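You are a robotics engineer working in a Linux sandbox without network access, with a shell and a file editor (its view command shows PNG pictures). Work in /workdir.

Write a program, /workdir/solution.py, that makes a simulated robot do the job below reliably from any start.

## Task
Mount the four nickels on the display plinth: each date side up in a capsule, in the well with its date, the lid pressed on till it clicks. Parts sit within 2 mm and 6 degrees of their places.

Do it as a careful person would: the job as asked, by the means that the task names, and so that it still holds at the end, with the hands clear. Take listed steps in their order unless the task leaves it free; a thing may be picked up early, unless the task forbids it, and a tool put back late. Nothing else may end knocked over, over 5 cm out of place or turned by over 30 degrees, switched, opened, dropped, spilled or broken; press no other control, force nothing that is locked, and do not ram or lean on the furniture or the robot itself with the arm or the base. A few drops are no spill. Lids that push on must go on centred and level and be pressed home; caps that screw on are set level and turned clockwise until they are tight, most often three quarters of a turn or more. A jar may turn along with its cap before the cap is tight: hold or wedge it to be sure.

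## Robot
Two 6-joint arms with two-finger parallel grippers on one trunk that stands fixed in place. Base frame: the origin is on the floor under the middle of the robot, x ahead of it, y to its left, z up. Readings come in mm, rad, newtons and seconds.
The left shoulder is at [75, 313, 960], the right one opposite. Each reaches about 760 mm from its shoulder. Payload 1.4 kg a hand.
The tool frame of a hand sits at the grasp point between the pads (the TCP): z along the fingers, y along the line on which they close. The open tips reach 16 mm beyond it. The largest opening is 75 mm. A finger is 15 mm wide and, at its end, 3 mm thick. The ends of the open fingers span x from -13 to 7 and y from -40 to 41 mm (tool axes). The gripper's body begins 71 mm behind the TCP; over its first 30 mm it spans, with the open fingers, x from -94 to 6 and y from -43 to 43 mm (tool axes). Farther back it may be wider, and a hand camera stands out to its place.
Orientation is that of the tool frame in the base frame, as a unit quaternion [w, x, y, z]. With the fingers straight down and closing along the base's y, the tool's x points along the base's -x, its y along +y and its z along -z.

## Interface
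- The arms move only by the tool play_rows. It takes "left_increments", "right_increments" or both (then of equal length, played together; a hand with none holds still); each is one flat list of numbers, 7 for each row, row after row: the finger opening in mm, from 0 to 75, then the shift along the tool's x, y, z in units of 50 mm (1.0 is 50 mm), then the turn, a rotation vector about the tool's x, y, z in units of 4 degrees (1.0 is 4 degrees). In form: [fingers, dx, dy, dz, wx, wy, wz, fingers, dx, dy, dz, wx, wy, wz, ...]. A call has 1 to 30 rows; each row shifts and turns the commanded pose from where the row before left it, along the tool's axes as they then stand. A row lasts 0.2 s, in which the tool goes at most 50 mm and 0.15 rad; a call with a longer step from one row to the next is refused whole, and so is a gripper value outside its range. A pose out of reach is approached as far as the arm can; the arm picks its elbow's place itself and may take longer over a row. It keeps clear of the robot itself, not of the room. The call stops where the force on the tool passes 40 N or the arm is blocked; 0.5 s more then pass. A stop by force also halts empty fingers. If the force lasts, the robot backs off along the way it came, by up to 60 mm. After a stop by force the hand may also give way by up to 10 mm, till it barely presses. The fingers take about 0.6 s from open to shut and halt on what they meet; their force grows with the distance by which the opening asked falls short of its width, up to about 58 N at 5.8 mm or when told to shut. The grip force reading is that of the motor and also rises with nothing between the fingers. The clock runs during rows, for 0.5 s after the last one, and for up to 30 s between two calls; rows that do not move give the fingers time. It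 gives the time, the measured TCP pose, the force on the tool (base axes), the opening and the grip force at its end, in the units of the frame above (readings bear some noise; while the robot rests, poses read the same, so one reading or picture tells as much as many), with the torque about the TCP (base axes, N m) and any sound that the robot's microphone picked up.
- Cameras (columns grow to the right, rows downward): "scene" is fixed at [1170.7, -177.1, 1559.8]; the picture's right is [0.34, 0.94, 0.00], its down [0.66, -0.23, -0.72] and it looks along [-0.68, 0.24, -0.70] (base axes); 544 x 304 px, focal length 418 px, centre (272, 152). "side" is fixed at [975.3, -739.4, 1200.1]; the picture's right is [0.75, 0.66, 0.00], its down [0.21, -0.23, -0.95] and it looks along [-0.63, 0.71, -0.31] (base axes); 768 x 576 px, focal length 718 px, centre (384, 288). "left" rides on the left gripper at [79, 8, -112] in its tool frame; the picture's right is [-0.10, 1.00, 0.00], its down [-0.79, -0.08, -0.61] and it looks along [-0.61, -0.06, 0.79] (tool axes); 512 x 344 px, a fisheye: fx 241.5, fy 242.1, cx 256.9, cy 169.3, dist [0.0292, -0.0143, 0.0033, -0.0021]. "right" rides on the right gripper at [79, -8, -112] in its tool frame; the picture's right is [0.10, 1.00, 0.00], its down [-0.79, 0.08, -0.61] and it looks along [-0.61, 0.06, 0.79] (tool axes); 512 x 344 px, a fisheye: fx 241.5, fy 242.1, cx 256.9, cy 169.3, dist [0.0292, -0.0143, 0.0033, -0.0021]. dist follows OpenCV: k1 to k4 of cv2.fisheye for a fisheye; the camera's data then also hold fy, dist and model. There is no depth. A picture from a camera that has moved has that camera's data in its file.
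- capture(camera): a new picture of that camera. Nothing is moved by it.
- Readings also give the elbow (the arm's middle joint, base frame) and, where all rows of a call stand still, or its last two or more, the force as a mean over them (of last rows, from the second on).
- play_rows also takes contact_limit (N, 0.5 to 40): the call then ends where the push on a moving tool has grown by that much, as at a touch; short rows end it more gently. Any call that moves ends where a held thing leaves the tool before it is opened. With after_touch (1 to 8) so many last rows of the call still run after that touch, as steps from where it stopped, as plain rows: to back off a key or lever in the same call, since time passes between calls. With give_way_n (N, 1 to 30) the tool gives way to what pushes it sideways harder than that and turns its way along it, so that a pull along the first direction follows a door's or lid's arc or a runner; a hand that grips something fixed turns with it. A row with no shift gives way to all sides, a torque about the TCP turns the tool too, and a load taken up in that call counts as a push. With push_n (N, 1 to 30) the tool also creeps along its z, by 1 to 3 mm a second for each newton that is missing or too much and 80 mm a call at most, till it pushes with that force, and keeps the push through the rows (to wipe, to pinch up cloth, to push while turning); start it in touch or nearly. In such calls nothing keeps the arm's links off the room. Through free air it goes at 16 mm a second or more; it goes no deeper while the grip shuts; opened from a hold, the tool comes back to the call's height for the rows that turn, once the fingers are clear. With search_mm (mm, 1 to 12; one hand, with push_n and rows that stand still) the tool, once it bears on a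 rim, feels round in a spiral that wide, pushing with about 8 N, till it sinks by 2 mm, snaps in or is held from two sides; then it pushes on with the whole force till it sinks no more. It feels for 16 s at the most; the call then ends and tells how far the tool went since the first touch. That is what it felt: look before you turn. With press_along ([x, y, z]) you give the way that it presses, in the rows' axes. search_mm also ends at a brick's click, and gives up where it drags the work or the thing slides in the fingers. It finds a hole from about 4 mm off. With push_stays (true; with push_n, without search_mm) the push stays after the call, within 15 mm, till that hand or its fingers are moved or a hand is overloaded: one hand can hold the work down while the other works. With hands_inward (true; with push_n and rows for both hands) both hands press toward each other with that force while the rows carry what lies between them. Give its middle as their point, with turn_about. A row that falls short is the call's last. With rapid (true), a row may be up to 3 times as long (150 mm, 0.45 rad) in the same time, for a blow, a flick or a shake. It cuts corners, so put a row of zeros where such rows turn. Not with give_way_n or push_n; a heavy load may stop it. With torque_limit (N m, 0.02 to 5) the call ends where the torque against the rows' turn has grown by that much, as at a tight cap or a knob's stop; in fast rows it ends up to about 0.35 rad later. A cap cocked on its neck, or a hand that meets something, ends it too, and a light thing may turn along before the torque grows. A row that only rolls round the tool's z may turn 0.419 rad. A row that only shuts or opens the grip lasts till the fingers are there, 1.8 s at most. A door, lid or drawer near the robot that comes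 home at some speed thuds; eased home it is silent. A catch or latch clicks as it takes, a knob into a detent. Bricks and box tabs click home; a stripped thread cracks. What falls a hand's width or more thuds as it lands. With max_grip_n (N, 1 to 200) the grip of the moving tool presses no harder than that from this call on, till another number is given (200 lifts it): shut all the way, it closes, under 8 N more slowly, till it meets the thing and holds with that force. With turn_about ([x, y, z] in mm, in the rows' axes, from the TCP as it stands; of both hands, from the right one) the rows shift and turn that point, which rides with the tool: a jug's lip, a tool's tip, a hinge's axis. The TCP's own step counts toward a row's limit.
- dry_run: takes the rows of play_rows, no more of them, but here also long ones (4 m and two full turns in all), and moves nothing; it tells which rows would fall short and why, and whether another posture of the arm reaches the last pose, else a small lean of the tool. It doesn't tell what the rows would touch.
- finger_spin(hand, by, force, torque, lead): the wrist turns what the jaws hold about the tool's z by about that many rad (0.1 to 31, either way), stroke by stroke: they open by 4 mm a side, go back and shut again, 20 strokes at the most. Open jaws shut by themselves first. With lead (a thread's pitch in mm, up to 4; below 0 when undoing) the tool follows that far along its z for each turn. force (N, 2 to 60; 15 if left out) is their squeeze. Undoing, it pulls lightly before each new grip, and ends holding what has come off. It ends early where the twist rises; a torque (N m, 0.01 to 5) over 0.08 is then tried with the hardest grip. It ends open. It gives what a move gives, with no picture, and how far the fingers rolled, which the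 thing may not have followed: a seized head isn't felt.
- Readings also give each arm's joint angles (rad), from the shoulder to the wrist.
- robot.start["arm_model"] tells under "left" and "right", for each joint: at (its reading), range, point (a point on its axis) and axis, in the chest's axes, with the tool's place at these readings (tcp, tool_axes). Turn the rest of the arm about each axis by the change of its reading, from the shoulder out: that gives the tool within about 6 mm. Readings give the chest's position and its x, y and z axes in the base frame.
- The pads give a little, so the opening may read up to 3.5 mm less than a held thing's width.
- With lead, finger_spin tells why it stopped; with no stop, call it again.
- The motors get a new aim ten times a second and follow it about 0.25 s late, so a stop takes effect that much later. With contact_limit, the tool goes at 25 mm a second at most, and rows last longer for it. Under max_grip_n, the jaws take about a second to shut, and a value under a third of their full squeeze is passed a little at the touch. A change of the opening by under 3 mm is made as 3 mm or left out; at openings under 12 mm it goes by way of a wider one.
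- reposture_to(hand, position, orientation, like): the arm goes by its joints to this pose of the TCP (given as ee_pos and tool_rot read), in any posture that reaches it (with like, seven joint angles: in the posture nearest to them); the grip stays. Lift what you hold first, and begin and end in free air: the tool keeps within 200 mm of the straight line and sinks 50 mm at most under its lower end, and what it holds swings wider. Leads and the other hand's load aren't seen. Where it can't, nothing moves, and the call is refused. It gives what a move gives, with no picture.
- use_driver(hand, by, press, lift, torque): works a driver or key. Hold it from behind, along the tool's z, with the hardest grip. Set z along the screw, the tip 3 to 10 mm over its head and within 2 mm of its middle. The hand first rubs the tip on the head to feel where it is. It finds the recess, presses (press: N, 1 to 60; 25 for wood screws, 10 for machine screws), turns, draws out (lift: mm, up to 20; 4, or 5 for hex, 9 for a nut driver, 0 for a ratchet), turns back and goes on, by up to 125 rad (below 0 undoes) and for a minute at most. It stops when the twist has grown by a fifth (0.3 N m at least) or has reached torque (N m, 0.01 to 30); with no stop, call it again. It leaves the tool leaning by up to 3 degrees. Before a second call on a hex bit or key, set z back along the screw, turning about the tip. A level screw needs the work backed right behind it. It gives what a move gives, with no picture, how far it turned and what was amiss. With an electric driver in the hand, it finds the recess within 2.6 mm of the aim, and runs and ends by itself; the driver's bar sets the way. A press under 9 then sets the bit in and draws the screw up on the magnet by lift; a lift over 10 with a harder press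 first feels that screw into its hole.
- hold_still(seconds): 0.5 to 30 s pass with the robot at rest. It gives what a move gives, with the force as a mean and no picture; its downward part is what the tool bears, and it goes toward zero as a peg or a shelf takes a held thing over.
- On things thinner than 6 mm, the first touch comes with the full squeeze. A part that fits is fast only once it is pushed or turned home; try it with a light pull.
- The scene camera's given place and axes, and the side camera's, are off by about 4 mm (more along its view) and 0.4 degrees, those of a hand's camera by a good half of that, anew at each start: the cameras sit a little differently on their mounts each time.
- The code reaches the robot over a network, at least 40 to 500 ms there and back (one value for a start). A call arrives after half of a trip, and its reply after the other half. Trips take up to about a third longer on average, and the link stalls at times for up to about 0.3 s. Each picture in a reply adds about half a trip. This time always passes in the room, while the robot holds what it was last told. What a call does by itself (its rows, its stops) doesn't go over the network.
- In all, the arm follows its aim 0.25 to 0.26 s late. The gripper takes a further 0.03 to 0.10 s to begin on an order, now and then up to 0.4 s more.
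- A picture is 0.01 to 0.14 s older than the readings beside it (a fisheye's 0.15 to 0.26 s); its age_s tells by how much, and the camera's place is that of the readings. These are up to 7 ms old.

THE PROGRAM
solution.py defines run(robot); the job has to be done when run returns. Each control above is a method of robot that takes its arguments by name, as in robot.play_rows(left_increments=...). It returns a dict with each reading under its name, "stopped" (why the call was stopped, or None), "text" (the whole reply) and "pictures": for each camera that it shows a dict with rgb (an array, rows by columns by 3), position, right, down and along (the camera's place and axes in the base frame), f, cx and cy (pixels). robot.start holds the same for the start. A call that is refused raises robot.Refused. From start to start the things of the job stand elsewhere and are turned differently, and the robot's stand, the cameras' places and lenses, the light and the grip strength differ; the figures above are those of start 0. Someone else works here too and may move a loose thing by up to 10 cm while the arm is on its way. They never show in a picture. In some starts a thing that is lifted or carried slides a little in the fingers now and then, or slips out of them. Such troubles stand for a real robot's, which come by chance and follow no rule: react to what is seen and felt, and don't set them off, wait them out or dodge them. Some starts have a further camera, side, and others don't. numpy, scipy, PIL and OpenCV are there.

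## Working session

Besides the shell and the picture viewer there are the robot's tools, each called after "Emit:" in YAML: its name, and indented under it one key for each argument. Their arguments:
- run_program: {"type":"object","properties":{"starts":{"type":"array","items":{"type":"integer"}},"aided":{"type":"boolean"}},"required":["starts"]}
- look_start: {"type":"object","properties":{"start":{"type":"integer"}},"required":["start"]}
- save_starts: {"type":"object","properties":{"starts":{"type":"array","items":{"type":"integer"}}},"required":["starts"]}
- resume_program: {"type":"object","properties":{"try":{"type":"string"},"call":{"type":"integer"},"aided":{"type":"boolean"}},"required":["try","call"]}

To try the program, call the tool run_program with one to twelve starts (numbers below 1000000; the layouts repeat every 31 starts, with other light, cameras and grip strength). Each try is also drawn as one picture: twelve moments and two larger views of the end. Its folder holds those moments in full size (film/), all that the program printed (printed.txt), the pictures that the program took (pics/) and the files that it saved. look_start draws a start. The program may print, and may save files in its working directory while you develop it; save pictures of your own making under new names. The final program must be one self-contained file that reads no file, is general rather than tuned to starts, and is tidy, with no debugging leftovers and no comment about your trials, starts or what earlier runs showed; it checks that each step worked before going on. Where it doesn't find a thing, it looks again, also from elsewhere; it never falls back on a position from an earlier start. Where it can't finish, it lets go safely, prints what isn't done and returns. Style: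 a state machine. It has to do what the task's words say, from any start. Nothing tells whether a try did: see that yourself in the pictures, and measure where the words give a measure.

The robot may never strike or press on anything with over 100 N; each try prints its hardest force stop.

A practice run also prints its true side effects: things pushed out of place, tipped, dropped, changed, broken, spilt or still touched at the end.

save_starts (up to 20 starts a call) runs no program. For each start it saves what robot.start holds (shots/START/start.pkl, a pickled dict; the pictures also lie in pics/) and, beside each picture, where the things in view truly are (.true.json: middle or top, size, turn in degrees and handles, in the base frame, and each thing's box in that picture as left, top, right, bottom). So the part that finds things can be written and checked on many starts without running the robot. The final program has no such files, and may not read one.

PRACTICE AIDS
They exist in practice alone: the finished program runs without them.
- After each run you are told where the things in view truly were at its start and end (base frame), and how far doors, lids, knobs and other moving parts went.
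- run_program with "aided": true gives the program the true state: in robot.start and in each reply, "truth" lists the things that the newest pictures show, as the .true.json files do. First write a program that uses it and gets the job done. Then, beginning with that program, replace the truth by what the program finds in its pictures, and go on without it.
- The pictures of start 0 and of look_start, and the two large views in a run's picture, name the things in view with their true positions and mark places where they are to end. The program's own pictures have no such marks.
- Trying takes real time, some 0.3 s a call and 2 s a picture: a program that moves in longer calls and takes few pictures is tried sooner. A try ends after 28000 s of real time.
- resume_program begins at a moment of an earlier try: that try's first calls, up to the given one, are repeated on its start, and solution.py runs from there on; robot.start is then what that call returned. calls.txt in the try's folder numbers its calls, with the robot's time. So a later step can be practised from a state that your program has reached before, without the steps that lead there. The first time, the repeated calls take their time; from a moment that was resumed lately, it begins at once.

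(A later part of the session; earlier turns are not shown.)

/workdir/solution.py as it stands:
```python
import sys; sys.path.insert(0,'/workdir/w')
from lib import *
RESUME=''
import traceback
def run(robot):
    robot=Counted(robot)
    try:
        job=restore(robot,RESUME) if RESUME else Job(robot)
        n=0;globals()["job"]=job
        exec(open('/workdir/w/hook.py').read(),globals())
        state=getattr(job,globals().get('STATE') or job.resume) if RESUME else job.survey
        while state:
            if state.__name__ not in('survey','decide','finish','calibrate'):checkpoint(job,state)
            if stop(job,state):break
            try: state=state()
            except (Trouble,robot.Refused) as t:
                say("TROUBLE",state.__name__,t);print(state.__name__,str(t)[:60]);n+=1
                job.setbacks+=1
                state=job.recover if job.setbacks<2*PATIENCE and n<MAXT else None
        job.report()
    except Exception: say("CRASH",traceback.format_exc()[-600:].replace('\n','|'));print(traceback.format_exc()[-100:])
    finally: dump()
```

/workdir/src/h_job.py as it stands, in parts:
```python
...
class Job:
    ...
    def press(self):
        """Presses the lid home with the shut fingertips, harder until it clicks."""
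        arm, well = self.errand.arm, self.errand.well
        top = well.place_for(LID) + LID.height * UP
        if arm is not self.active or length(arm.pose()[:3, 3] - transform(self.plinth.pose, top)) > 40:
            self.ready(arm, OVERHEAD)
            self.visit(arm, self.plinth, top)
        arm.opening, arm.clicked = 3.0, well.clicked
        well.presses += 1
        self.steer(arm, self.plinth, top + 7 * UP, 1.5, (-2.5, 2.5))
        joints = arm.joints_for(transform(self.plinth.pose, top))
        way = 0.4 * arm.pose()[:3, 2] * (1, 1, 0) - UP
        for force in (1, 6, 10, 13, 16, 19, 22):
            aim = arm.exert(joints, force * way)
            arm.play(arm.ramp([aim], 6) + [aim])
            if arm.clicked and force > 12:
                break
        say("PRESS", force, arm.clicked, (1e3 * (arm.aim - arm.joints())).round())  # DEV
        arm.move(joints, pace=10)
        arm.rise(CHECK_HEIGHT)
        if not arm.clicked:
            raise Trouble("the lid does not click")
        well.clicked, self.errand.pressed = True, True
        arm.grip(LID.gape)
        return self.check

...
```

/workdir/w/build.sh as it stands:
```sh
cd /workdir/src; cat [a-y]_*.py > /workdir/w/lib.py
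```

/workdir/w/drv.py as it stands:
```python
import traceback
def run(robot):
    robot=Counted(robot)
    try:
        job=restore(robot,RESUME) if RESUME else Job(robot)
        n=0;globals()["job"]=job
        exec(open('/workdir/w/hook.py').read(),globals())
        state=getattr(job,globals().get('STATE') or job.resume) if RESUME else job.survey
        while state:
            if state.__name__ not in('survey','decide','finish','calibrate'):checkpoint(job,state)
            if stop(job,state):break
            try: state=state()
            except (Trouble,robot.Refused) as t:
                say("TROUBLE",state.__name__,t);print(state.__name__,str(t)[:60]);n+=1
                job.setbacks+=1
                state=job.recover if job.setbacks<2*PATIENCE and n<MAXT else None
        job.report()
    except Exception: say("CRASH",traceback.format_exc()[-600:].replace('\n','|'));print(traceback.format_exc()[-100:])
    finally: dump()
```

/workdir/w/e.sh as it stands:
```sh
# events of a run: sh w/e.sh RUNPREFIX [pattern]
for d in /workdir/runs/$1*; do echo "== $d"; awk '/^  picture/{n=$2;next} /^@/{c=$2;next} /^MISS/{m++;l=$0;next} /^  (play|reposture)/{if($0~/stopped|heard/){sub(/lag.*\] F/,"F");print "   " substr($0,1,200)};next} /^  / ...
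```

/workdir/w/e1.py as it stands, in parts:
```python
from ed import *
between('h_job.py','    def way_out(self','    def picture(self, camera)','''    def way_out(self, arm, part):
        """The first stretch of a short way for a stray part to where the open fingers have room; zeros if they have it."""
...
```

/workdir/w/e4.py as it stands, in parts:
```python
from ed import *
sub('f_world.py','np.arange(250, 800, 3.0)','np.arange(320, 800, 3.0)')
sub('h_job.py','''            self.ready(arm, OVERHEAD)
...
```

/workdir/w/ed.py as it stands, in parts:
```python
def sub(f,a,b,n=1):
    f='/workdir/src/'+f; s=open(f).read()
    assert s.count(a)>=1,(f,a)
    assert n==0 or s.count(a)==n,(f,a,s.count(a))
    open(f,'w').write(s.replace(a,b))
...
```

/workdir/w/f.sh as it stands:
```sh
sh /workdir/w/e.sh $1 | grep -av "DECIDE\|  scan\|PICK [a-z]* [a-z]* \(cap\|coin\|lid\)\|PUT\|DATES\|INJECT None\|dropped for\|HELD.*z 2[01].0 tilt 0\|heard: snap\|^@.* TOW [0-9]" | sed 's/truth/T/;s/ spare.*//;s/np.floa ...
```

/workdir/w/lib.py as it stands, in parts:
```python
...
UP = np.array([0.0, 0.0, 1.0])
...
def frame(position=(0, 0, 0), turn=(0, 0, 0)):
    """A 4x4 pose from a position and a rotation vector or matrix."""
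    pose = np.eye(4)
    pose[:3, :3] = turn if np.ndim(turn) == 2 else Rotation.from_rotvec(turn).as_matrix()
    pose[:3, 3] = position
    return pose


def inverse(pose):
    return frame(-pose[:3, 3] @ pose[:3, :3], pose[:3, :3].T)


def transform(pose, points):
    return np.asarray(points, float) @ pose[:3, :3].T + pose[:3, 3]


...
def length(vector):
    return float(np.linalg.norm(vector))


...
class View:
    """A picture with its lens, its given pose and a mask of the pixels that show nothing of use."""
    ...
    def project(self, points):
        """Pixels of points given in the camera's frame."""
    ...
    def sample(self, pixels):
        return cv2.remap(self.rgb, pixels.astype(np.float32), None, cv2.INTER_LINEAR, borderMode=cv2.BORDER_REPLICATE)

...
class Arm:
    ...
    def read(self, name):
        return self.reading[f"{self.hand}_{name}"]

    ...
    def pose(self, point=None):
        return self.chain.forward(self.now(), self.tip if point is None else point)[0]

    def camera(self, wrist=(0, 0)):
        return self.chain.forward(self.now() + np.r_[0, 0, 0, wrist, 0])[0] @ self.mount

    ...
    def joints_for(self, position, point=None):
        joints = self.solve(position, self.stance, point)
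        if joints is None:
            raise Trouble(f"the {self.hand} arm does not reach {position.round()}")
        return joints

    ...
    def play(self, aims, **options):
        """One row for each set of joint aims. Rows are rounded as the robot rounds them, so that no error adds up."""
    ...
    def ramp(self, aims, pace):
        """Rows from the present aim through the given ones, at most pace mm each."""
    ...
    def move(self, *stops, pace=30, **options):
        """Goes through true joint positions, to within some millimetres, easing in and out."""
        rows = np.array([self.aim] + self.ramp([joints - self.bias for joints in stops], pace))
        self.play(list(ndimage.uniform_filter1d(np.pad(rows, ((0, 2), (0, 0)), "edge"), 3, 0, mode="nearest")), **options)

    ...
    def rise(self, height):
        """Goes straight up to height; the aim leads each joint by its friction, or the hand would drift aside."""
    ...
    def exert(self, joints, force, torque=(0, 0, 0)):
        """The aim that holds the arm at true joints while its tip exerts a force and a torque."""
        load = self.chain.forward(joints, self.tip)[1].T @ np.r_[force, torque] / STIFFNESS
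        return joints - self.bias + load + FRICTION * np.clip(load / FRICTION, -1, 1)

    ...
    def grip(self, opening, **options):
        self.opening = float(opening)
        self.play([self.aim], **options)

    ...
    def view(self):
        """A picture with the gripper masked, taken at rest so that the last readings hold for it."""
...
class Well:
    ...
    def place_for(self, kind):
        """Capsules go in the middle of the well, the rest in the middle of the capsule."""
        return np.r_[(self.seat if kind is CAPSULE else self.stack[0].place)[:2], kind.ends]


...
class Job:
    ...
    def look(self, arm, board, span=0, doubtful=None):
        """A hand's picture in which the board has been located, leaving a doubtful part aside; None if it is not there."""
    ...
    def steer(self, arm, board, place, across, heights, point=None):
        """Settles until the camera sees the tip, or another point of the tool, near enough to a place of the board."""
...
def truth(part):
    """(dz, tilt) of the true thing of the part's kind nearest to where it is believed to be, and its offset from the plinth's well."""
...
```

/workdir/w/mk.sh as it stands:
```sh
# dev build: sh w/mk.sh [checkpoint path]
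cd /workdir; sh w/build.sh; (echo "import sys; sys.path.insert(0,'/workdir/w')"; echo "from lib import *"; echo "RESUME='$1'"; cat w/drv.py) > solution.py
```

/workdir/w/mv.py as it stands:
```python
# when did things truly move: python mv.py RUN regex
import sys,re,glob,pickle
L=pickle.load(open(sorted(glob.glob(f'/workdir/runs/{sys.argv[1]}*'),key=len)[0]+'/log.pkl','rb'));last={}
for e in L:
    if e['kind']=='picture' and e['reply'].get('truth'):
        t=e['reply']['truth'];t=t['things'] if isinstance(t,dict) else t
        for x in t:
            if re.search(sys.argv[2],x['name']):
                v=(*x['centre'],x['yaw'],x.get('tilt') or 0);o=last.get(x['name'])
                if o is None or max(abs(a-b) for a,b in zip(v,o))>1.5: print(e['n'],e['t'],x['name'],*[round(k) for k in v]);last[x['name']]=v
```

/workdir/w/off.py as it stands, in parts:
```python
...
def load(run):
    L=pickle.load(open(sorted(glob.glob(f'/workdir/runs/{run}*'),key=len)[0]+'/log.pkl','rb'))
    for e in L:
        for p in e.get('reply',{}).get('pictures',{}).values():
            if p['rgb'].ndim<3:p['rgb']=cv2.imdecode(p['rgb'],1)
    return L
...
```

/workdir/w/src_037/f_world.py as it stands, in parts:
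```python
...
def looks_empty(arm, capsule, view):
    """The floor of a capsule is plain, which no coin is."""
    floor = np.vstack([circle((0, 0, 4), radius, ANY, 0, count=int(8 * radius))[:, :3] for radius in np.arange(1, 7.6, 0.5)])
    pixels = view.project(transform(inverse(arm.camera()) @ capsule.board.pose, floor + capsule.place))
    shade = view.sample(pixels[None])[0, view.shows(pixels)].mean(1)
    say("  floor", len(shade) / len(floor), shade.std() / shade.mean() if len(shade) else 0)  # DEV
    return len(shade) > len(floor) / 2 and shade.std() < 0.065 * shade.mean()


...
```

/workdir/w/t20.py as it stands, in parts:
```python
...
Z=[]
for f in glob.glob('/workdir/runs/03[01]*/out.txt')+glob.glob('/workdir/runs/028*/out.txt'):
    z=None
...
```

```bash
cd /workdir; ls runs/039_start407/job29*; cat > w/hook.py <<'E'
MAXT=1
def test():
    e=job.errand;arm=e.arm;well=e.well;top = well.place_for(LID) + LID.height * UP
    arm.opening=3.0;arm.clicked=False
    job.steer(arm, job.plinth, top + 10 * UP, 1.5, (-2.5, 2.5))
    joints = arm.joints_for(transform(job.plinth.pose, top))
    way = 0.4 * arm.pose()[:3, 2] * (1, 1, 0) - UP
    for force in (1, 8, 14, 19, 24,28):
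        aim = arm.exert(joints, force * way)
        arm.play(arm.ramp([aim], 6) + [aim]);say("F",force,arm.clicked)
    arm.move(joints, pace=10);arm.rise(CHECK_HEIGHT);arm.grip(LID.gape);job.look(arm,job.plinth)
    say("T",truth(e.part),truth(well.stack[0]))
    job.steer(arm, job.plinth, well.place_for(LID)+1.5*UP, 1.5, (-1,1))
    arm.grip(0,max_grip_n=20);say("op",arm.read("opening"));arm.rise(CHECK_HEIGHT);arm.view()
    say("T",truth(e.part),truth(well.stack[0]))
job.test=test;STATE='test'
def checkpoint(*a):pass
def stop(job,state): return False
E
sh w/mk.sh /workdir/runs/039_start407/job295.pkl
```

```text
runs/039_start407/job295.pkl
runs/039_start407/job296.pkl
```

Emit:
resume_program:
  try: "runs/039_start407"
  call: 295
  aided: true

```text
start 407: the program ran to its end; ended at 653 s after 8 calls; force stops 0; side effects: capsule lid is still touched; picture: runs/040_start407/film.png
truly, at the start (base frame, mm): display plinth middle [600.0, -74.0, 769.0], turned 160.0 degrees; coin capsule middle [503.0, 168.0, 780.0], turned -86.0 degrees; old nickel middle [393.0, -7.0, 780.0], turned -122.0 degrees; coin capsule middle [506.0, 112.0, 780.0], turned -86.0 degrees; dark war nickel middle [390.0, -107.0, 780.0], turned -97.0 degrees; coin capsule middle [563.0, 171.0, 780.0], turned -86.0 degrees; shiny nickel middle [395.0, 43.0, 780.0], turned -72.0 degrees; coin capsule middle [566.0, 116.0, 780.0], turned -86.0 degrees; modern nickel middle [392.0, -57.0, 780.0], turned -47.0 degrees; capsule lid middle [468.0, -265.0, 781.0], turned -80.0 degrees; capsule lid middle [478.0, -320.0, 781.0], turned -80.0 degrees; capsule lid middle [527.0, -255.0, 781.0], turned -80.0 degrees; capsule lid middle [537.0, -310.0, 781.0],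 turned -80.0 degrees; lid board middle [503.0, -288.0, 771.0], turned -80.0 degrees; find board middle [381.0, -32.0, 769.0], turned -92.0 degrees; capsule board middle [534.0, 142.0, 768.0], turned -86.0 degrees
truly, at the end (base frame, mm): display plinth middle [580.0, -81.0, 769.0], turned 143.0 degrees; coin capsule middle [513.0, -44.0, 778.0], turned -105.0 degrees; old nickel middle [632.0, -135.0, 779.0], turned -148.0 degrees; coin capsule middle [632.0, -135.0, 778.0], turned -135.0 degrees; dark war nickel middle [390.0, -107.0, 780.0], turned -97.0 degrees; coin capsule middle [563.0, 171.0, 780.0], turned -86.0 degrees; shiny nickel middle [395.0, 43.0, 780.0], turned -72.0 degrees; coin capsule middle [566.0, 116.0, 780.0], turned -86.0 degrees; modern nickel middle [513.0, -44.0, 779.0], turned -41.0 degrees; capsule lid middle [513.0, -44.0, 781.0], turned -51.0 degrees; capsule lid middle [632.0, -134.0, 782.0], turned -56.0 degrees; capsule lid middle [527.0, -255.0, 781.0], turned -80.0 degrees; capsule lid middle [537.0, -310.0, 781.0], turned -80.0 degrees; scale power button middle [778.0, -152.0, 775.0], slid to -0.0 (shut 0.0, open 2.0); scale tare button middle [778.0, -208.0, 775.0], slid to -0.0 (shut 0.0, open 2.0); lid board middle [503.0, -288.0, 771.0], turned -80.0 degrees
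truly, parts that move: scale tare button slides from 0 (shut) to 2 (open) mm: -0 at the start, -0 to -0 on the way, -0 at the end; scale power button slides from 0 (shut) to 2 (open) mm: -0 at the start, -0 to -0 on the way, -0 at the end; coin case lid turns from 0 (shut) to 105 (open) degrees: -0 at the start, -0 to -0 on the way, -0 at the end
test stopped in row 7 (right hand): the arm was blocked (hand on 
Not done: well 1 has a lid that is not pressed home.
Not done: well 2 has no capsule.
Not done: well 3 has no capsule.
```

```bash
cd /workdir; cut -c1-330 runs/040_start407/out.txt
```

```text
  play r 637.9 tip [ 618.48 -136.42  795.97] lag [-1.4  3.4 -1.5 -2.2  0.  -2.1] F [-6.6, -0.2, -0.3] op 3.9 0.0 
MISS [-0.4  -0.13  3.47]
  play r 641.2 tip [ 619.03 -136.42  792.  ] lag [-1.7  0.3 -1.4  3.2 -2.  -5. ] F [-1.6, 0.3, 0.9] op 3.9 0.1 
MISS [-0.83 -0.47 -0.5 ]
  picture 0
  locate plinth 357 0.92 [-1.13  0.37  0.22] [-0.07  0.04 -0.07] [ 0.29 -0.   -0.04  0.04]
MISS [ 0.3  -0.84 -0.72]
  play r 643.2 tip [ 616.3  -136.29  784.36] lag [-0.8 18.3  8.8 -5.3 11.5 -4. ] F [-6.3, 0.8, 2.5] op 3.9 0.1 
F 1 False
  play r 645.9 tip [ 615.15 -134.92  780.38] lag [ 7.5 62.6 43.4 30.9 67.8 -0.1] F [-5.5, -0.7, 8.5] op 3.9 0.1 
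F 8 False
  play r 648.2 tip [ 613.91 -134.99  777.09] lag [ 13.5 104.   50.4  69.9 114.1  -0.1] F [-2.0, -2.2, 15.3] op 3.9 0.1 
F 14 False
  play r 650.2 tip [ 613.39 -134.94  774.96] lag [ 18.3 136.2  63.5  97.4 152.3  -2.1] F [-1.8, -3.2, 18.8] op 3.9 0.1 
F 19 False
  play r 652.8 tip [ 615.17 -133.83  783.33] lag [ 32.1 190.7  53.3 147.  229.1  -0.1] F [-5.0, -1.9, 3.5] op 3.9 0.0 stopped in row 7 (right hand): the arm was blocked (hand on something outside); the commanded pose is now the measured one stops so far: 1 stopped in row 7 (right hand): the arm was blocked (hand on something out
TROUBLE test stopped in row 7 (right hand): the arm was blocked (hand on something outside); the commanded pose is now the measured one
```

```bash
cd /workdir; cat > w/hook.py <<'E'
MAXT=1
def test():
    e=job.errand;arm=e.arm;well=e.well
    job.look(arm,job.plinth)
    job.steer(arm, job.plinth, well.place_for(LID)+9*UP, 2.5, (-3,3))
    job.steer(arm, job.plinth, well.place_for(LID)+1.5*UP, 1.5, (-1,1))
    arm.grip(0,max_grip_n=20);say("op",arm.read("opening"));arm.rise(CHECK_HEIGHT);arm.view()
    say("T",truth(e.part),truth(well.stack[0]))
job.test=test;STATE='test'
def checkpoint(*a):pass
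def stop(job,state): return False
E
sh w/mk.sh /workdir/runs/039_start407/job295.pkl
```

```text
(no output)
```

Emit:
resume_program:
  try: "runs/039_start407"
  call: 295
  aided: true

```text
start 407: the program ran to its end; ended at 652 s after 10 calls; force stops 0; side effects: capsule lid is still touched; picture: runs/041_start407/film.png
truly, at the start (base frame, mm): display plinth middle [600.0, -74.0, 769.0], turned 160.0 degrees; coin capsule middle [503.0, 168.0, 780.0], turned -86.0 degrees; old nickel middle [393.0, -7.0, 780.0], turned -122.0 degrees; coin capsule middle [506.0, 112.0, 780.0], turned -86.0 degrees; dark war nickel middle [390.0, -107.0, 780.0], turned -97.0 degrees; coin capsule middle [563.0, 171.0, 780.0], turned -86.0 degrees; shiny nickel middle [395.0, 43.0, 780.0], turned -72.0 degrees; coin capsule middle [566.0, 116.0, 780.0], turned -86.0 degrees; modern nickel middle [392.0, -57.0, 780.0], turned -47.0 degrees; capsule lid middle [468.0, -265.0, 781.0], turned -80.0 degrees; capsule lid middle [478.0, -320.0, 781.0], turned -80.0 degrees; capsule lid middle [527.0, -255.0, 781.0], turned -80.0 degrees; capsule lid middle [537.0, -310.0, 781.0], turned -80.0 degrees; lid board middle [503.0, -288.0, 771.0], turned -80.0 degrees; find board middle [381.0, -32.0, 769.0], turned -92.0 degrees; capsule board middle [534.0, 142.0, 768.0], turned -86.0 degrees
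truly, at the end (base frame, mm): display plinth middle [580.0, -81.0, 769.0], turned 143.0 degrees; coin capsule middle [513.0, -44.0, 778.0], turned -105.0 degrees; old nickel middle [631.0, -135.0, 795.0], turned -148.0 degrees; coin capsule middle [631.0, -135.0, 794.0], turned -135.0 degrees; dark war nickel middle [390.0, -107.0, 780.0], turned -97.0 degrees; coin capsule middle [563.0, 171.0, 780.0], turned -86.0 degrees; shiny nickel middle [395.0, 43.0, 780.0], turned -72.0 degrees; coin capsule middle [566.0, 116.0, 780.0], turned -86.0 degrees; modern nickel middle [513.0, -44.0, 779.0], turned -41.0 degrees; capsule lid middle [513.0, -44.0, 781.0], turned -52.0 degrees; capsule lid middle [630.0, -135.0, 798.0], turned -56.0 degrees; capsule lid middle [527.0, -255.0, 781.0], turned -80.0 degrees; capsule lid middle [537.0, -310.0, 781.0], turned -80.0 degrees; scale power button middle [778.0, -152.0, 775.0], slid to -0.0 (shut 0.0, open 2.0); scale tare button middle [778.0, -208.0, 775.0], slid to -0.0 (shut 0.0, open 2.0); lid board middle [503.0, -288.0, 771.0], turned -80.0 degrees
truly, parts that move: scale power button slides from 0 (shut) to 2 (open) mm: -0 at the start, -0 to -0 on the way, -0 at the end; scale tare button slides from 0 (shut) to 2 (open) mm: -0 at the start, -0 to -0 on the way, -0 at the end
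Not done: well 1 has a lid that is not pressed home.
Not done: well 2 has no capsule.
Not done: well 3 has no capsule.
```

```bash
cd /workdir; sh w/e.sh 039_start409 | grep -a -A32 'held thing' | grep -av 'DECIDE' | cut -c1-190 | head -45; cd w; python mv.py 039_start409 'coin capsule' | awk '$7!=780 && $7!=778' | tail -5
```

```text
     play l 646.5 tip [499.18  67.79 803.14] F [-1.3, 1.3, 0.1] op 15.5 0.0 stopped in row 9 (left hand): the held thing left the tool; the commanded pose is now the measured one stopped in 
@310/96 TROUBLE put stopped in row 9 (left hand): the held thing left the tool; the commanded pose is now the measured one
@316/97 SPOTS 1.9436797 [539. 84. 82.] [569. 207. 12.] [506. 195. 13.] [515. 141. 10.]
@316/98  scan -0.01 [536. 111. 8.]
@316/98  scan 0.03 [537.5 108. 8. ]
@316/98  scan 0.01 [534.5 111. 8. ]
@316/99  scan 0.06 [572. 208.5 8. ]
@316/99  scan 0.0 [570.5 208.5 8. ]
@316/99  scan 0.0 [567.5 205.5 8. ]
@316/100  scan 0.01 [485. 183. 8.]
@316/100  scan 0.02 [501.5 172.5 8. ]
@316/100  scan 0.02 [506. 175.5 8. ]
@316/101  scan 0.12 [518. 120. 8.]
@316/101  scan 0.02 [521. 120. 8.]
@316/101  scan 0.01 [516.5 121.5 8. ]
@316/102  scan 0.23 [517.06 121.4 8. ]
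@316/102  scan 0.08 [460.06 47.9 8. ]
@316/102  scan 0.05 [440.56 28.4 8. ]
@316/103  scan 0.1 [569.83 141.73 8. ]
@316/103  scan 0.08 [502.33 176.23 8. ]
@316/103  scan 0.08 [562.33 192.73 8. ]
@316/104  scan 0.06 [573.1 142.56 8. ]
@316/104  scan 0.06 [568.6 142.56 8. ]
@316/104  scan 0.06 [558.1 189.06 8. ]
@316/105  scan 0.07 [569.31 9.65 8. ]
@316/105  scan 0.07 [575.31 14.15 8. ]
@316/105  scan 0.04 [567.81 143.15 8. ]
@316/106  scan 0.14 [562.03 192.23 8. ]
@316/106  scan 0.1 [542.53 91.73 8. ]
@316/106  scan 0.08 [569.53 142.73 8. ]
@316/107  scan 0.25 [501.09 179.67 8. ]
@316/107  scan 0.19 [517.59 124.17 8. ]
@316/107  scan 0.13 [414.09 55.17 8. ]
@316/108  scan 0.08 [442.59 36.13 8. ]
160 816.0 coin capsule 541 83 763 144 180
161 1037.0 coin capsule 541 83 763 144 180
162 816.0 coin capsule 541 83 763 144 180
163 1062.5 coin capsule 541 83 763 144 180
164 816.0 coin capsule 541 83 763 144 180
```

```bash
cd /workdir; sh w/f.sh 039_start412 170 | head -70;  sh w/f.sh 039_start406 170 | grep -a -B3 -A6 TROUBLE
```

```text
== /workdir/runs/039_start412
@30/11 SLIDE 11.9 [-40. 4. 18.] offset [-9.0 0.0 -0.0]
@30/21 PINCH left [-72.9 12. 15.9 ] 64.1 42.0 -0.2 61.5 0.9 (5 [-1.1 -1.1 -1.1])
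@30/32 SLID 9.7 13.1
@126/46 CHECK capsule True [0.0 0.6 -0. ] T cap z 18.0 tilt 0 [0.4 1.1] (8 [0.0 0.6 -0.5])
@150/54  floor 1.0 0.2 (7 [-0.0 0.1 -0.0])
@150/54 CHECK coin True [0.0 -0.2 0. ] T dark war nickel z 19.0 tilt 0 [0.4 1.1]
@170/61 CHECK lid True [-0.2 0.2 0. ] T lid z 22.0 tilt 0 [-0.6 1.2] (7 [-0.4 0.2 -0.7])
@171/62 PRESS 13 True [16. 102. 41. 59. 100. -0.] (2 [1.0 0.5 -2.0])
@180/63 CHECK lid True [-0.4 -0.4 0. ] T lid z 21.0 tilt 0 [-0.7 0.2]
@212/73 CHECK capsule True [-0.3 -0.5 -0. ] T cap z 18.0 tilt 0 [-0.2 -0.8] (13 [0.1 -0.2 0.2])
@232/80  floor 1.0 0.2 (7 [-0.1 0.6 0.1])
@232/80 CHECK coin True [0. 0.0 0. ] T old nickel z 19.0 tilt 0 [-0.1 0.2]
@258/88 CHECK lid True [0.2 0.3 0. ] T lid z 22.0 tilt 0 [0.1 1.2] (11 [0.3 0.7 0.4])
@259/89 PRESS 13 True [-15. 103. 47. 55. -102. -2.] (3 [-0.8 -0.4 -1.4])
@269/90 CHECK lid True [-0.5 -0.0 0. ] T lid z 22.0 tilt 0 [0.1 1.2]
@288/97 CHECK capsule True [-0.5 0.8 -0. ] T cap z 22.0 tilt 0 (6 [-0.5 0.8 -0.9 ])
@289/100 HELD [0.1 0. -0.6] 30.5 T cap z 22.0 tilt 0 (5 [-0.0 -0.4 -0.9])
@315/104 CHECK capsule True [0.3 -0.2 -0. ] T cap z 18.0 tilt 0 [0.6 -0. ] (9 [0.5 0.2 -0.2 ])
@336/111  floor 1.0 0.0 (7 [0.1 -0.1 -0.2])
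@336/111 CHECK coin False [0.4 0.4 0. ] T shiny nickel z 19.0 tilt 0 [0.5 -1. ]
@336/111 TROUBLE check the coin is not seen in its place
@339/112 SPOTS 1.3 [473. -3. 14.] [416. -144. 11.] [434. 90. 10.] [416. 138. 10.]
@366/124  floor 1.0 0.0
@366/124 CHECK coin False [-0.0 0.0 0. ] T shiny nickel z 19.0 tilt 0 [0.5 -1. ]
@366/124 TROUBLE check the coin is not seen in its place
@374/126 SPOTS 1.3 [476. -6. 15.] [413. -144. 9.] [434. 90. 11.] [416. 138. 9.]
@374/132 FOUND [536.9 -101.2 5.0] T shiny nickel [563.0, -80.0, 779.0] tilt 0
@388/132 PICK coin right table [536.9 -101.2 5.0]
@388/134 TROUBLE pick the hand does not settle (6 [0.8 2.0 8.3])
@398/134 PICK coin right table [536.9 -101.2 5.0]
@398/136 TROUBLE pick the hand does not settle (6 [0.4 2.3 9.1])
@412/137 PICK coin right table [536.9 -101.2 5.0]
@412/139 TROUBLE pick the hand does not settle (6 [-0.4 2.5 9. ])
@423/139 PICK coin right table [536.9 -101.2 5.0]
@423/141 TROUBLE pick the hand does not settle (6 [-0.0 2.0 8.6])
@437/142 PICK coin right table [536.9 -101.2 5.0]
@437/144 TROUBLE pick the hand does not settle (6 [0.4 1.6 8.8])
@448/144 PICK coin right table [536.9 -101.2 5.0]
@448/146 TROUBLE pick the hand does not settle (6 [-0.1 1.2 8.8])
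@479/153 CHECK capsule True [0.7 0.7 -0. ] T cap z 22.0 tilt 0 (5 [0.6 0.6 0.0])
@480/156 HELD [1.1 0. -1.8] 30.2 T cap z 22.0 tilt 0 (7 [-0.0 0.7 0.0])
@511/162 CHECK capsule True [0.2 -0.6 -0. ] T cap z 18.0 tilt 0 [0. -0.1] (12 [0.0 -0.4 -0.3])
@536/170  floor 1.0 0.1 (12 [-0.2 -0.4 -0.3])
@536/170 CHECK coin True [0.0 0.0 0. ] T modern nickel z 19.0 tilt 0 [0.1 0.9]
     play r 1156.9 tip [ 582.1  -131.8  785.3] F [-0.8, 0.2, 1.4] op 19.6 0.2 stopped in row 9 (right hand): the held thing left the tool; the commanded pose is now the m
@545/175 TROUBLE put stopped in row 9 (right hand): the held thing left the tool; the commanded pose is now the measured one (2 [-3.0 0.3 -0.4])
@555/176 SPOTS 1.4 [413. -147. 12.] [521. -153. 10.] [473. -6. 14.] [446. -219. 7.]
@555/181 FOUND [584.8 -130.8 14.3] T lid [577.0, -130.0, 783.0] tilt 8
@570/182 CHECK lid True [1.6 5.6 0. ] T lid z 23.0 tilt 8 [1.7 5.8]
@570/182 TROUBLE check the lid does not sit in its place
@578/183 PICK lid right table [585.0 -130.4 18.5 ]
@583/186 RUB [-6.7 -6.7 0. ] [-7.0 -4.5 -0.7] (6 [-1.2 0.7 0.6])
@591/186 PICK lid right table [581.7 -136.6 21.1]
@591/189 HELD [-3.5 0. -0.0] 34.0 T lid [575.0, -131.0, 782.0] tilt 8 (4 [0.5 -0.0 0.9])
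     play r 1264.8 tip [ 582.8 -131.0  815.0] F [0.1, -0.8, -0.6] op 22.3 0.0 stopped in row 5 (right hand): the held thing left the tool; the commanded pose is now the m
@600/189 TROUBLE put stopped in row 5 (right hand): the held thing left the tool; the commanded pose is now the measured one
@606/190 SPOTS 1.4 [518. -153. 11.] [476. -6. 13.] [605. -123. 5.] [413. -147. 11.]
@606/193 FOUND [581.3 -124.4 16.3] T lid [575.0, -123.0, 783.0] tilt 8
@617/194 CHECK lid True [-5.4 4.4 0. ] T lid z 23.0 tilt 8 [-5.5 4.6]
@617/194 TROUBLE check the lid does not sit in its place
@625/195 PICK lid right table [581.9 -124.6 18.5 ]
@625/198 HELD [-3.0 0. 0.0] 34.2 T lid [575.0, -123.0, 783.0] tilt 8 (4 [-0.6 0.2 0.1])
@643/202 CHECK lid True [0.4 0.2 0. ] T lid z 22.0 tilt 0 [0.1 0.9] (4 [0.4 0.0 -1.4])
@644/203 PRESS 16 True [15. 114. 53. 69. 126. 2.] (4 [-1.0 0.3 2.0])
@656/204 CHECK lid True [-0.6 0.4 0. ] T lid z 21.0 tilt 0 [-0.9 1.1]
@657/205 RESTORE 13.8 [-36.1 2.1 17.4]
@657/205 DONE
@331/105  floor 1.0 0.1 (5 [-0.1 0.1 0.8])
@331/105 CHECK coin True [-0.0 0.0 0. ] T modern nickel z 19.0 tilt 0 [0.6 -1.3]
@364/115 CHECK lid True [-1.5 0.7 0. ] T lid z 22.0 tilt 0 [-0.2 -0.7] (15 [-0.0 -0.7 1.0])
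@364/115 TROUBLE check the lid does not sit in its place
@367/115 PICK lid right table [522.4 -32.2 18.5]
@367/118 HELD [-3.7 0. 0.3] 34.1 T lid [526.0, -21.0, 782.0] tilt 0 (4 [0.3 -0.4 -0.9])
@387/123 CHECK lid True [-0.1 -0.1 0. ] T lid z 22.0 tilt 0 [0.6 -1.3] (7 [0.4 -0.3 0.7])
@388/124 PRESS 13 True [14. 94. 43. 57. 100. -2.] (4 [-1.4 0.5 0.0])
@399/125 CHECK lid True [0.0 -0.0 0. ] T lid z 21.0 tilt 0 [0.6 -1.3]
@430/135 CHECK capsule True [0.5 -0.7 0. ] T cap z 22.0 tilt 0 (7 [0.4 -0.6 -0.1])
```

```bash
cd /workdir/w; grep -a -l 'left the tool' ../runs/0[23]*/out.txt | while read f; do grep -a -B0 'play.*left the tool' $f | sed "s|^|${f:8:14} |;s/lag.*op/op/" | cut -c1-130; done; ls ../runs | grep -c '^0\(2[6-9]\|3[0-9]\)'; python - <<'E'
import cv2,numpy as np
from off import load
T=[]
for run,idx,crop in (('039_start409',[98,106],(30,230,156,356)),('039_start412',[104,111,124,54,80],(75,175,207,307))):
    L=[e for e in load(run) if e['kind']=='picture']
    for i in idx:
        p=list(L[i]['reply']['pictures'].values())[0];T.append(cv2.resize(p['rgb'][crop[0]:crop[1],crop[2]:crop[3],::-1],(350,350),interpolation=cv2.INTER_CUBIC))
T.append(T[0]*0)
cv2.imwrite('m.png',np.vstack([np.hstack(T[:4]),np.hstack(T[4:])]))
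E
```

```text
023_start2/out   play l 102.5 tip [521.79 -24.33 778.03] opped in row 3 (left hand): the held thing left the tool; the commanded p
026_start8/out   play r 101.5 tip [581.21  -8.23 778.08] opped in row 3 (right hand): the held thing left the tool; the commanded 
031_start217/o   play r 744.9 tip [583.15  12.26 805.1 ] opped in row 3 (right hand): the held thing left the tool; the commanded 
031_start217/o --
031_start217/o   play r 793.1 tip [587.25  -0.45 792.08] opped in row 3 (right hand): the held thing left the tool; the commanded 
031_start217/o --
031_start217/o   play r 836.9 tip [600.65  -4.47 795.61] opped in row 3 (right hand): the held thing left the tool; the commanded 
031_start217/o --
031_start217/o   play r 886.7 tip [605.06   2.75 798.35] opped in row 3 (right hand): the held thing left the tool; the commanded 
031_start222/o   play l 535.1 tip [586.25 162.89 822.59] opped in row 18 (left hand): the held thing left the tool; the commanded 
031_start222/o --
031_start222/o   play r 1012.9 tip [605.7   66.7  786.94] opped in row 3 (right hand): the held thing left the tool; the commanded
031_start222/o --
031_start222/o   play r 1064.9 tip [596.42  59.96 785.7 ] opped in row 7 (right hand): the held thing left the tool; the commanded
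031_start222/o --
031_start222/o   play r 1117.1 tip [598.09  58.81 785.69] opped in row 7 (right hand): the held thing left the tool; the commanded
031_start222/o --
031_start222/o   play r 1162.8 tip [591.43  70.09 789.04] opped in row 3 (right hand): the held thing left the tool; the commanded
031_start222/o --
031_start222/o   play r 1207.8 tip [590.36  66.51 784.36] opped in row 7 (right hand): the held thing left the tool; the commanded
031_start222/o --
031_start222/o   play r 1254.8 tip [586.3   64.16 783.68] opped in row 7 (right hand): the held thing left the tool; the commanded
031_start222/o --
031_start222/o   play r 1294.9 tip [590.24  62.7  786.51] opped in row 7 (right hand): the held thing left the tool; the commanded
031_start222/o --
031_start222/o   play r 1339.4 tip [601.41  58.86 791.54] opped in row 2 (right hand): the held thing left the tool; the commanded
031_start225/o   play r 97.9 tip [571.53  16.37 777.46] opped in row 4 (right hand): the held thing left the tool; the commanded p
031_start225/o --
031_start225/o   play r 305.1 tip [584.53   2.63 777.29] opped in row 3 (right hand): the held thing left the tool; the commanded 
031_start225/o --
031_start225/o   play r 351.9 tip [624.87  26.43 776.19] opped in row 3 (right hand): the held thing left the tool; the commanded 
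031_start225/o --
031_start225/o   play r 415.2 tip [622.96  27.23 776.89] opped in row 3 (right hand): the held thing left the tool; the commanded 
031_start225/o --
031_start225/o   play r 470.1 tip [623.87  27.4  777.45] opped in row 3 (right hand): the held thing left the tool; the commanded 
031_start225/o --
031_start225/o   play r 516.7 tip [576.85   4.92 777.17] opped in row 3 (right hand): the held thing left the tool; the commanded 
031_start225/o --
031_start225/o   play r 563.4 tip [575.32   6.52 776.96] opped in row 3 (right hand): the held thing left the tool; the commanded 
031_start230/o   play r 92.8 tip [585.92  19.97 776.3 ] opped in row 4 (right hand): the held thing left the tool; the commanded p
031_start230/o --
031_start230/o   play r 142.0 tip [586.93  16.86 777.25] opped in row 3 (right hand): the held thing left the tool; the commanded 
031_start230/o --
031_start230/o   play r 999.1 tip [584.52 -60.03 775.82] opped in row 3 (right hand): the held thing left the tool; the commanded 
031_start230/o --
031_start230/o   play r 1039.7 tip [586.35 -58.26 777.46] opped in row 3 (right hand): the held thing left the tool; the commanded
031_start230/o --
031_start230/o   play r 1083.2 tip [581.19 -58.5  777.32] opped in row 3 (right hand): the held thing left the tool; the commanded
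031_start230/o --
031_start230/o   play r 1124.3 tip [585.65 -59.71 777.92] opped in row 3 (right hand): the held thing left the tool; the commanded
031_start230/o --
031_start230/o   play r 1164.6 tip [581.   -58.34 778.02] opped in row 3 (right hand): the held thing left the tool; the commanded
031_start230/o --
031_start230/o   play r 1205.0 tip [579.63 -52.47 780.49] opped in row 3 (right hand): the held thing left the tool; the commanded
031_start235/o   play r 117.3 tip [ 655.83 -108.17  780.29] opped in row 3 (right hand): the held thing left the tool; the command
031_start235/o --
031_start235/o   play r 172.1 tip [ 644.05 -108.65  779.87] opped in row 3 (right hand): the held thing left the tool; the command
031_start235/o --
031_start235/o   play r 225.6 tip [ 633.03 -110.75  779.75] opped in row 3 (right hand): the held thing left the tool; the command
031_start235/o --
031_start235/o   play l 772.3 tip [311.13 351.43 936.38] opped in row 8 (left hand): the held thing left the tool; the commanded p
031_start247/o   play r 106.1 tip [590.95 -65.11 780.09] opped in row 4 (right hand): the held thing left the tool; the commanded 
031_start247/o --
031_start247/o   play r 151.4 tip [570.64 -77.21 779.66] opped in row 3 (right hand): the held thing left the tool; the commanded 
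031_start247/o --
031_start247/o   play r 196.9 tip [572.65 -79.02 779.56] opped in row 3 (right hand): the held thing left the tool; the commanded 
031_start247/o --
031_start247/o   play r 241.7 tip [570.8  -77.9  779.47] opped in row 3 (right hand): the held thing left the tool; the commanded 
031_start247/o --
031_start247/o   play r 286.7 tip [570.71 -77.81 779.86] opped in row 3 (right hand): the held thing left the tool; the commanded 
031_start247/o --
031_start247/o   play r 332.0 tip [570.28 -78.73 780.06] opped in row 3 (right hand): the held thing left the tool; the commanded 
031_start247/o --
031_start247/o   play r 384.1 tip [571.49 -78.67 779.13] opped in row 3 (right hand): the held thing left the tool; the commanded 
031_start247/o --
031_start247/o   play r 429.4 tip [567.63 -71.75 779.85] opped in row 3 (right hand): the held thing left the tool; the commanded 
033_start247/o   play r 112.2 tip [613.22 -86.7  777.03] opped in row 2 (right hand): the held thing left the tool; the commanded 
033_start247/o --
033_start247/o   play r 157.7 tip [ 600.03 -100.63  778.4 ] opped in row 2 (right hand): the held thing left the tool; the command
033_start247/o --
033_start247/o   play r 203.4 tip [596.9  -95.27 778.31] opped in row 2 (right hand): the held thing left the tool; the commanded 
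035_start225/o   play r 495.4 tip [523.08 -42.82 812.88] opped in row 9 (right hand): the held thing left the tool; the commanded 
039_start409/o   play l 646.5 tip [499.18  67.79 803.14] opped in row 9 (left hand): the held thing left the tool; the commanded p
039_start412/o   play r 1156.9 tip [ 582.1  -131.86  785.38] opped in row 9 (right hand): the held thing left the tool; the comman
039_start412/o --
039_start412/o   play r 1264.8 tip [ 582.85 -131.05  815.06] opped in row 5 (right hand): the held thing left the tool; the comman
48
```

View /workdir/w/m.png

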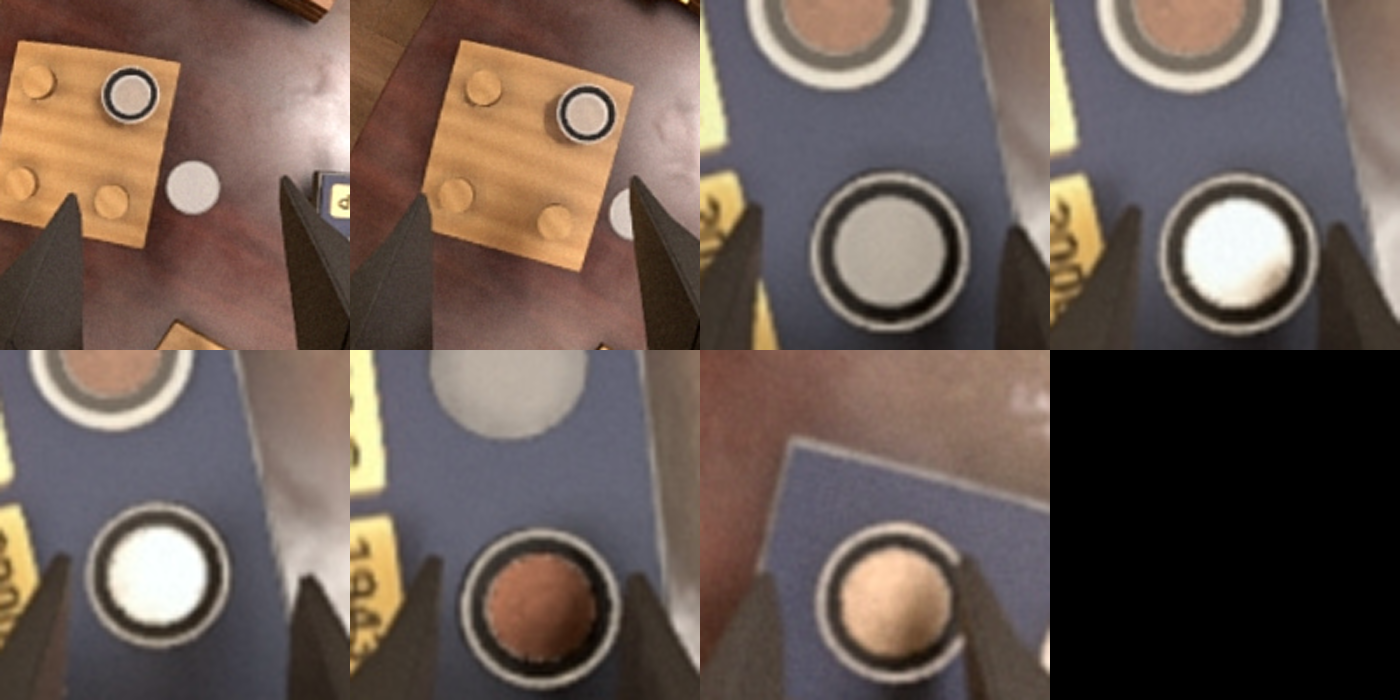

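```bash
cd /workdir/w; python - <<'E'
import cv2,numpy as np,glob,pickle,sys
from lib import *
from off import load
T=[]
def tiles(run,want,maxn):
    L=load(run);out=[];last=None
    for e in L:
        if e['kind']=='picture': last=e
        if e['kind']=='sight' and e['part']=='coin' and last is not None:
            t=last['reply'].get('truth');t=t['things'] if isinstance(t,dict) else t
            pos=transform(e['pose'],e['place']);c=[x for x in t or [] if ' nickel' in x['name']]
            if not c: continue
            x=min(c,key=lambda x:length(x['centre']-pos))
            if not want(x,e):continue
            v=View(list(last['reply']['pictures'].values())[0]);v.rgb=v.lens['rgb'].astype(np.float32)
            cam=e['tool']@e['mount'];g=np.stack(np.meshgrid(np.arange(-13,13,.2),np.arange(13,-13,-.2),2),-1)[:,:,0]
            d=length(cam[:3,3]-pos)
            if d>165: continue
            im=v.sample(v.project(transform(inverse(cam)@frame(pos,np.radians(x['yaw'])*UP),g))).astype(np.uint8)[:,:,::-1].copy()
            gray=im.mean(2);hp=gray-cv2.GaussianBlur(gray,(0,0),7);hp=np.clip(128+hp*9,0,255).astype(np.uint8)
            cv2.putText(im,f"{x['name'][:3]} {x.get('tilt')} {d:.0f}",(2,10),0,.4,(0,255,0));out.append(np.vstack([im,np.dstack([hp]*3)]))
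    return out[:maxn]
T=tiles('039_start404',lambda x,e:e['place'][2]>18.5,11)
for d in sorted(glob.glob('/workdir/runs/03[01]*')):
    a=tiles(d.split('/')[-1],lambda x,e:(x.get('tilt') or 0)>150,6)
    if a:print(d,len(a));T+=a
T+=tiles('038_start225',lambda x,e:e['place'][2]<10,5)
while len(T)%11:T.append(T[0]*0)
cv2.imwrite('m.png',np.vstack([np.hstack(T[i:i+11]) for i in range(0,len(T),11)]))
E
```

```text
/workdir/runs/030_start32 2
```

View /workdir/w/m.png

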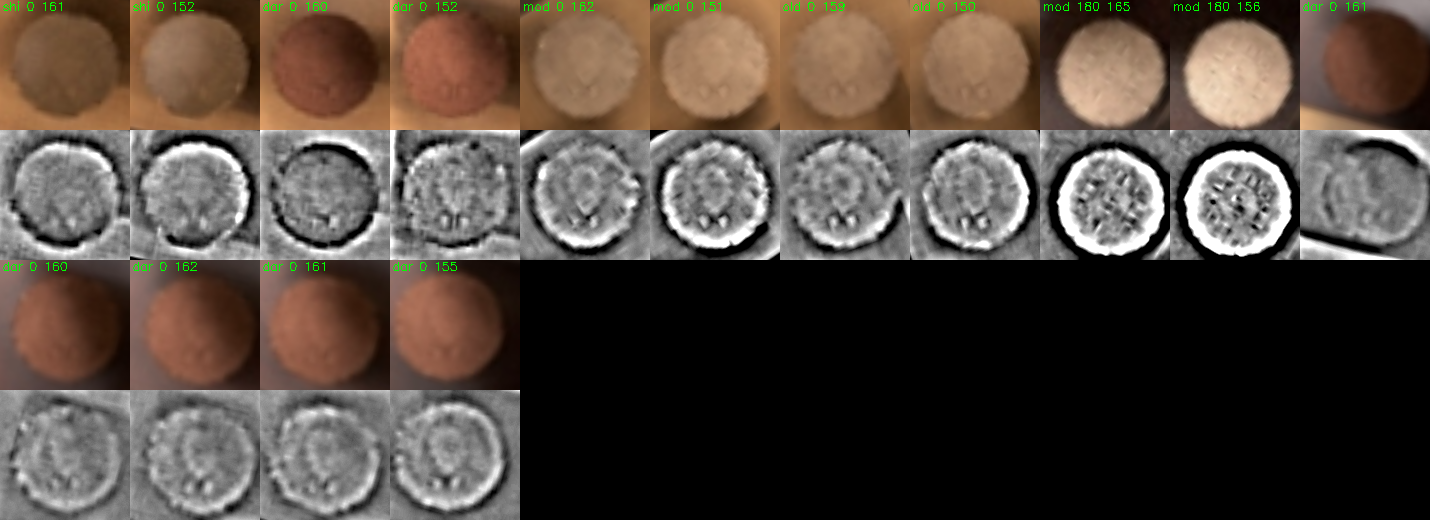

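```bash
cd /workdir; for r in 039_start409 039_start412 035_start225; do echo == $r; grep -a -B400 -m1 'play.*left the tool' runs/$r/out.txt | tac | sed '/^HELD/q' | tac | grep -av '^  \(picture\|locate\|surprise\)' | sed 's/lag.*\] F/F/' | cut -c1-150 | tail -12; done; python - <<'E'
import glob,re,numpy as np
for d in sorted(glob.glob('/workdir/runs/03[59]*')):
    v=[];first=False
    for l in open(d+'/out.txt',errors='ignore'):
        if l.startswith('HELD'):first=True
        m=re.match(r'  held (\w+) (\d+) (\S+) \[\s*(\S+)\s+(\S+)\s*\]',l)
        if m and first: v.append(f"{m.group(1)[:3]}{float(m.group(4)):.0f}"+('' if float(m.group(3))>.55 and int(m.group(2))>=12 else '?'));first=False
    print(d[-12:],*v)
E
```

```text
== 039_start409
HELD [-0.75  0.   -3.12] 30.4 truth coin capsule z 20.0 tilt 0 
  play l 643.9 tip [558.56 189.33 807.84] F [2.4, -1.2, -0.5] op 30.4 16.8 
@ 310 put
PUT capsule left coin [-25.   12.   19.7] spare 95.08
  play l 646.5 tip [499.18  67.79 803.14] F [-1.3, 1.3, 0.1] op 15.5 0.0 stopped in row 9 (left hand): the held thing left the tool; the commanded pos
== 039_start412
HELD [-0.68  0.    0.99] 34.2 truth capsule lid z 21.0 tilt 0 
  play r 1146.5 tip [ 441.64 -183.24  808.98] F [0.5, 0.5, 0.6] op 34.2 16.3 
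@ 545 put
PUT lid right plinth [75.3  11.77 20.99] spare 38.09
  play r 1150.3 tip [ 581.35 -130.76  814.44] F [-5.7, 0.5, 1.1] op 34.2 16.0 
  held lid 31 0.94 [-0.36 -0.08] [0.08 0.  ] -> [-28.51 -30.01  19.  ]
  play r 1154.3 tip [ 579.31 -129.31  789.05] F [0.6, -0.5, 0.1] op 34.2 16.4 
MISS [-0.81  0.57  0.05]
MISS [-3.02  0.39 -0.44]
  held lid 33 1.0 [0.07 0.11] [0.11 0.  ] -> [-28.08 -29.82  19.  ]
  play r 1156.9 tip [ 582.1  -131.86  785.38] F [-0.8, 0.2, 1.4] op 19.6 0.2 stopped in row 9 (right hand): the held thing left the tool; the commande
== 035_start225
HELD [0.14 0.   0.82] 19.8 truth dark war nickel z 20.0 tilt 0 
  play r 492.2 tip [450.89 -70.29 807.61] F [-0.5, -0.4, 0.6] op 19.8 20.1 
@ 234 put
PUT coin right plinth [-25.15  12.28  23.02] spare 14.31
  play r 495.4 tip [523.08 -42.82 812.88] F [0.9, -1.2, -0.3] op 0.0 39.9 stopped in row 9 (right hand): the held thing left the tool; the commanded p
035_start222 cap-1 coi-0 lid-1 cap-0 coi-0 lid-0 cap1 coi-0 lid0 cap-1 coi-1 lid-0
035_start225 cap-0 coi0 cap-0 coi0 cap0 coi-1 lid1 lid0 lid-0 cap0 cap0 coi-0 lid-1 lid-1 lid1
035_start235 cap-1 coi-1 cap-1 cap-0 lid-0 coi-0 lid0 cap-0 cap0 coi1 lid0 cap-0 cap1 coi-1? lid-0
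035_start247 cap0 cap0 coi-1 lid-1 cap-0 cap-1 coi0 lid-1 cap1 cap-2 coi-1? lid0 cap0 cap0 coi1? lid-1
035_start324 cap1 coi1 cap-0 coi1 cap-0 coi0 cap-0 coi-0 lid-1 lid0 lid-0 lid0 lid1 lid-0
035_start325 cap0 coi1 lid0 cap-0 coi0 lid-0 cap0 coi-1 lid1 cap0 coi-0 lid0 lid-0
035_start330 cap0 coi-0 cap-0 coi-1 lid0 lid0 cap-1 cap-0 coi-0 lid-0 cap-0 cap-1 coi-1? lid-1
035_start338 cap0 cap-1 coi-0 lid-0 cap-0 cap-0 coi-1 lid0 cap0 cap-0 coi-0 coi-2 lid-1 cap0 cap0 coi0 lid-1
039_start403 cap0 coi-0 lid0 cap-0 coi-0 lid0 cap-0 coi0 lid-0 cap-1 coi-1 lid-0
039_start404 cap0 coi-0 lid-0 cap1 coi0 lid-1 cap0 coi0 cap0 coi-0 lid-0 lid-0
039_start406 cap0 coi1 lid-0 cap0 coi0 lid0 cap-0 coi-0 lid-0 lid-0 cap-0 cap-0 coi0 lid-0
039_start407 cap-1 coi-0 lid0 cap0 cap0 coi-0 lid-1 cap-0 cap-0 coi-1? lid0 cap1 cap0 coi1? lid-0
039_start409 cap0 coi-1 lid-0 cap0 cap-0 coi-1 lid0 cap-1 cap0 coi-0 lid-0
039_start410 cap-0 coi-0 cap-0 coi0 cap0 coi0 cap0 coi-0 lid-0 lid0 lid0 lid0 lid0 lid0 lid1 lid0
039_start412 cap-0 coi-1 lid0 cap0 coi-0 lid-0 cap0 cap-1 coi-1 cap-0 cap-1 coi-0 lid-0 lid1
039_start413 cap-0 coi-0 lid0 cap0 coi-0 lid-0 cap0 coi-0 lid0 cap-0 coi0 lid0
039_start415 cap-0 coi-1 lid0 cap0 coi0 lid-1 cap-1 cap-0 coi1 lid-0 cap0 cap0 coi-1? lid-0
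039_start416 cap-0 coi0 lid-2 cap1 coi0 lid-1 cap1 coi0 cap-1 coi1 lid1 lid-0 lid-0
```

```bash
cd /workdir; grep -a -A1 '^@.* put$' runs/039_start404/out.txt | grep -av '^--' | paste - - | cut -c1-80 | head -4; cd w; python - <<'E'
from ed import *
sub('f_world.py','''    """The floor of a capsule is plain, which no coin is."""''','''    """The floor of a capsule is plain, which a coin is only where its glare dazzles the camera."""''')
sub('f_world.py','shade.std() < 0.065 * shade.mean()','shade.std() < 0.065 * shade.mean() and shade.mean() < 230')
sub('f_world.py','shade.std() / shade.mean() if len(shade) else 0)','shade.std() / shade.mean() if len(shade) else 0, shade.mean() if len(shade) else 0)')
sub('h_job.py','self.steer(arm, self.plinth, top + 7 * UP, 1.5, (-2.5, 2.5))','self.steer(arm, self.plinth, top + 11 * UP, 1.5, (-3, 2.5))')
E
cp ../runs/039_start404/pics/*000*scene.png m.png 2>/dev/null || ls ../runs/039_start404/pics | head -3;  ls ../runs/039_start404/film | head -3
```

```text
@ 37 put	PUT capsule right plinth [25.   12.   17.47] spare 67.5
@ 60 put	PUT coin right plinth [24.61 11.43 23.21] spare 67.27
@ 83 put	PUT lid right plinth [24.77 11.65 21.09] spare 67.32
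@ 122 put	PUT capsule right plinth [-25.    12.    17.14] spare 38.64
00_0s.png
01_41s.png
02_70s.png
```

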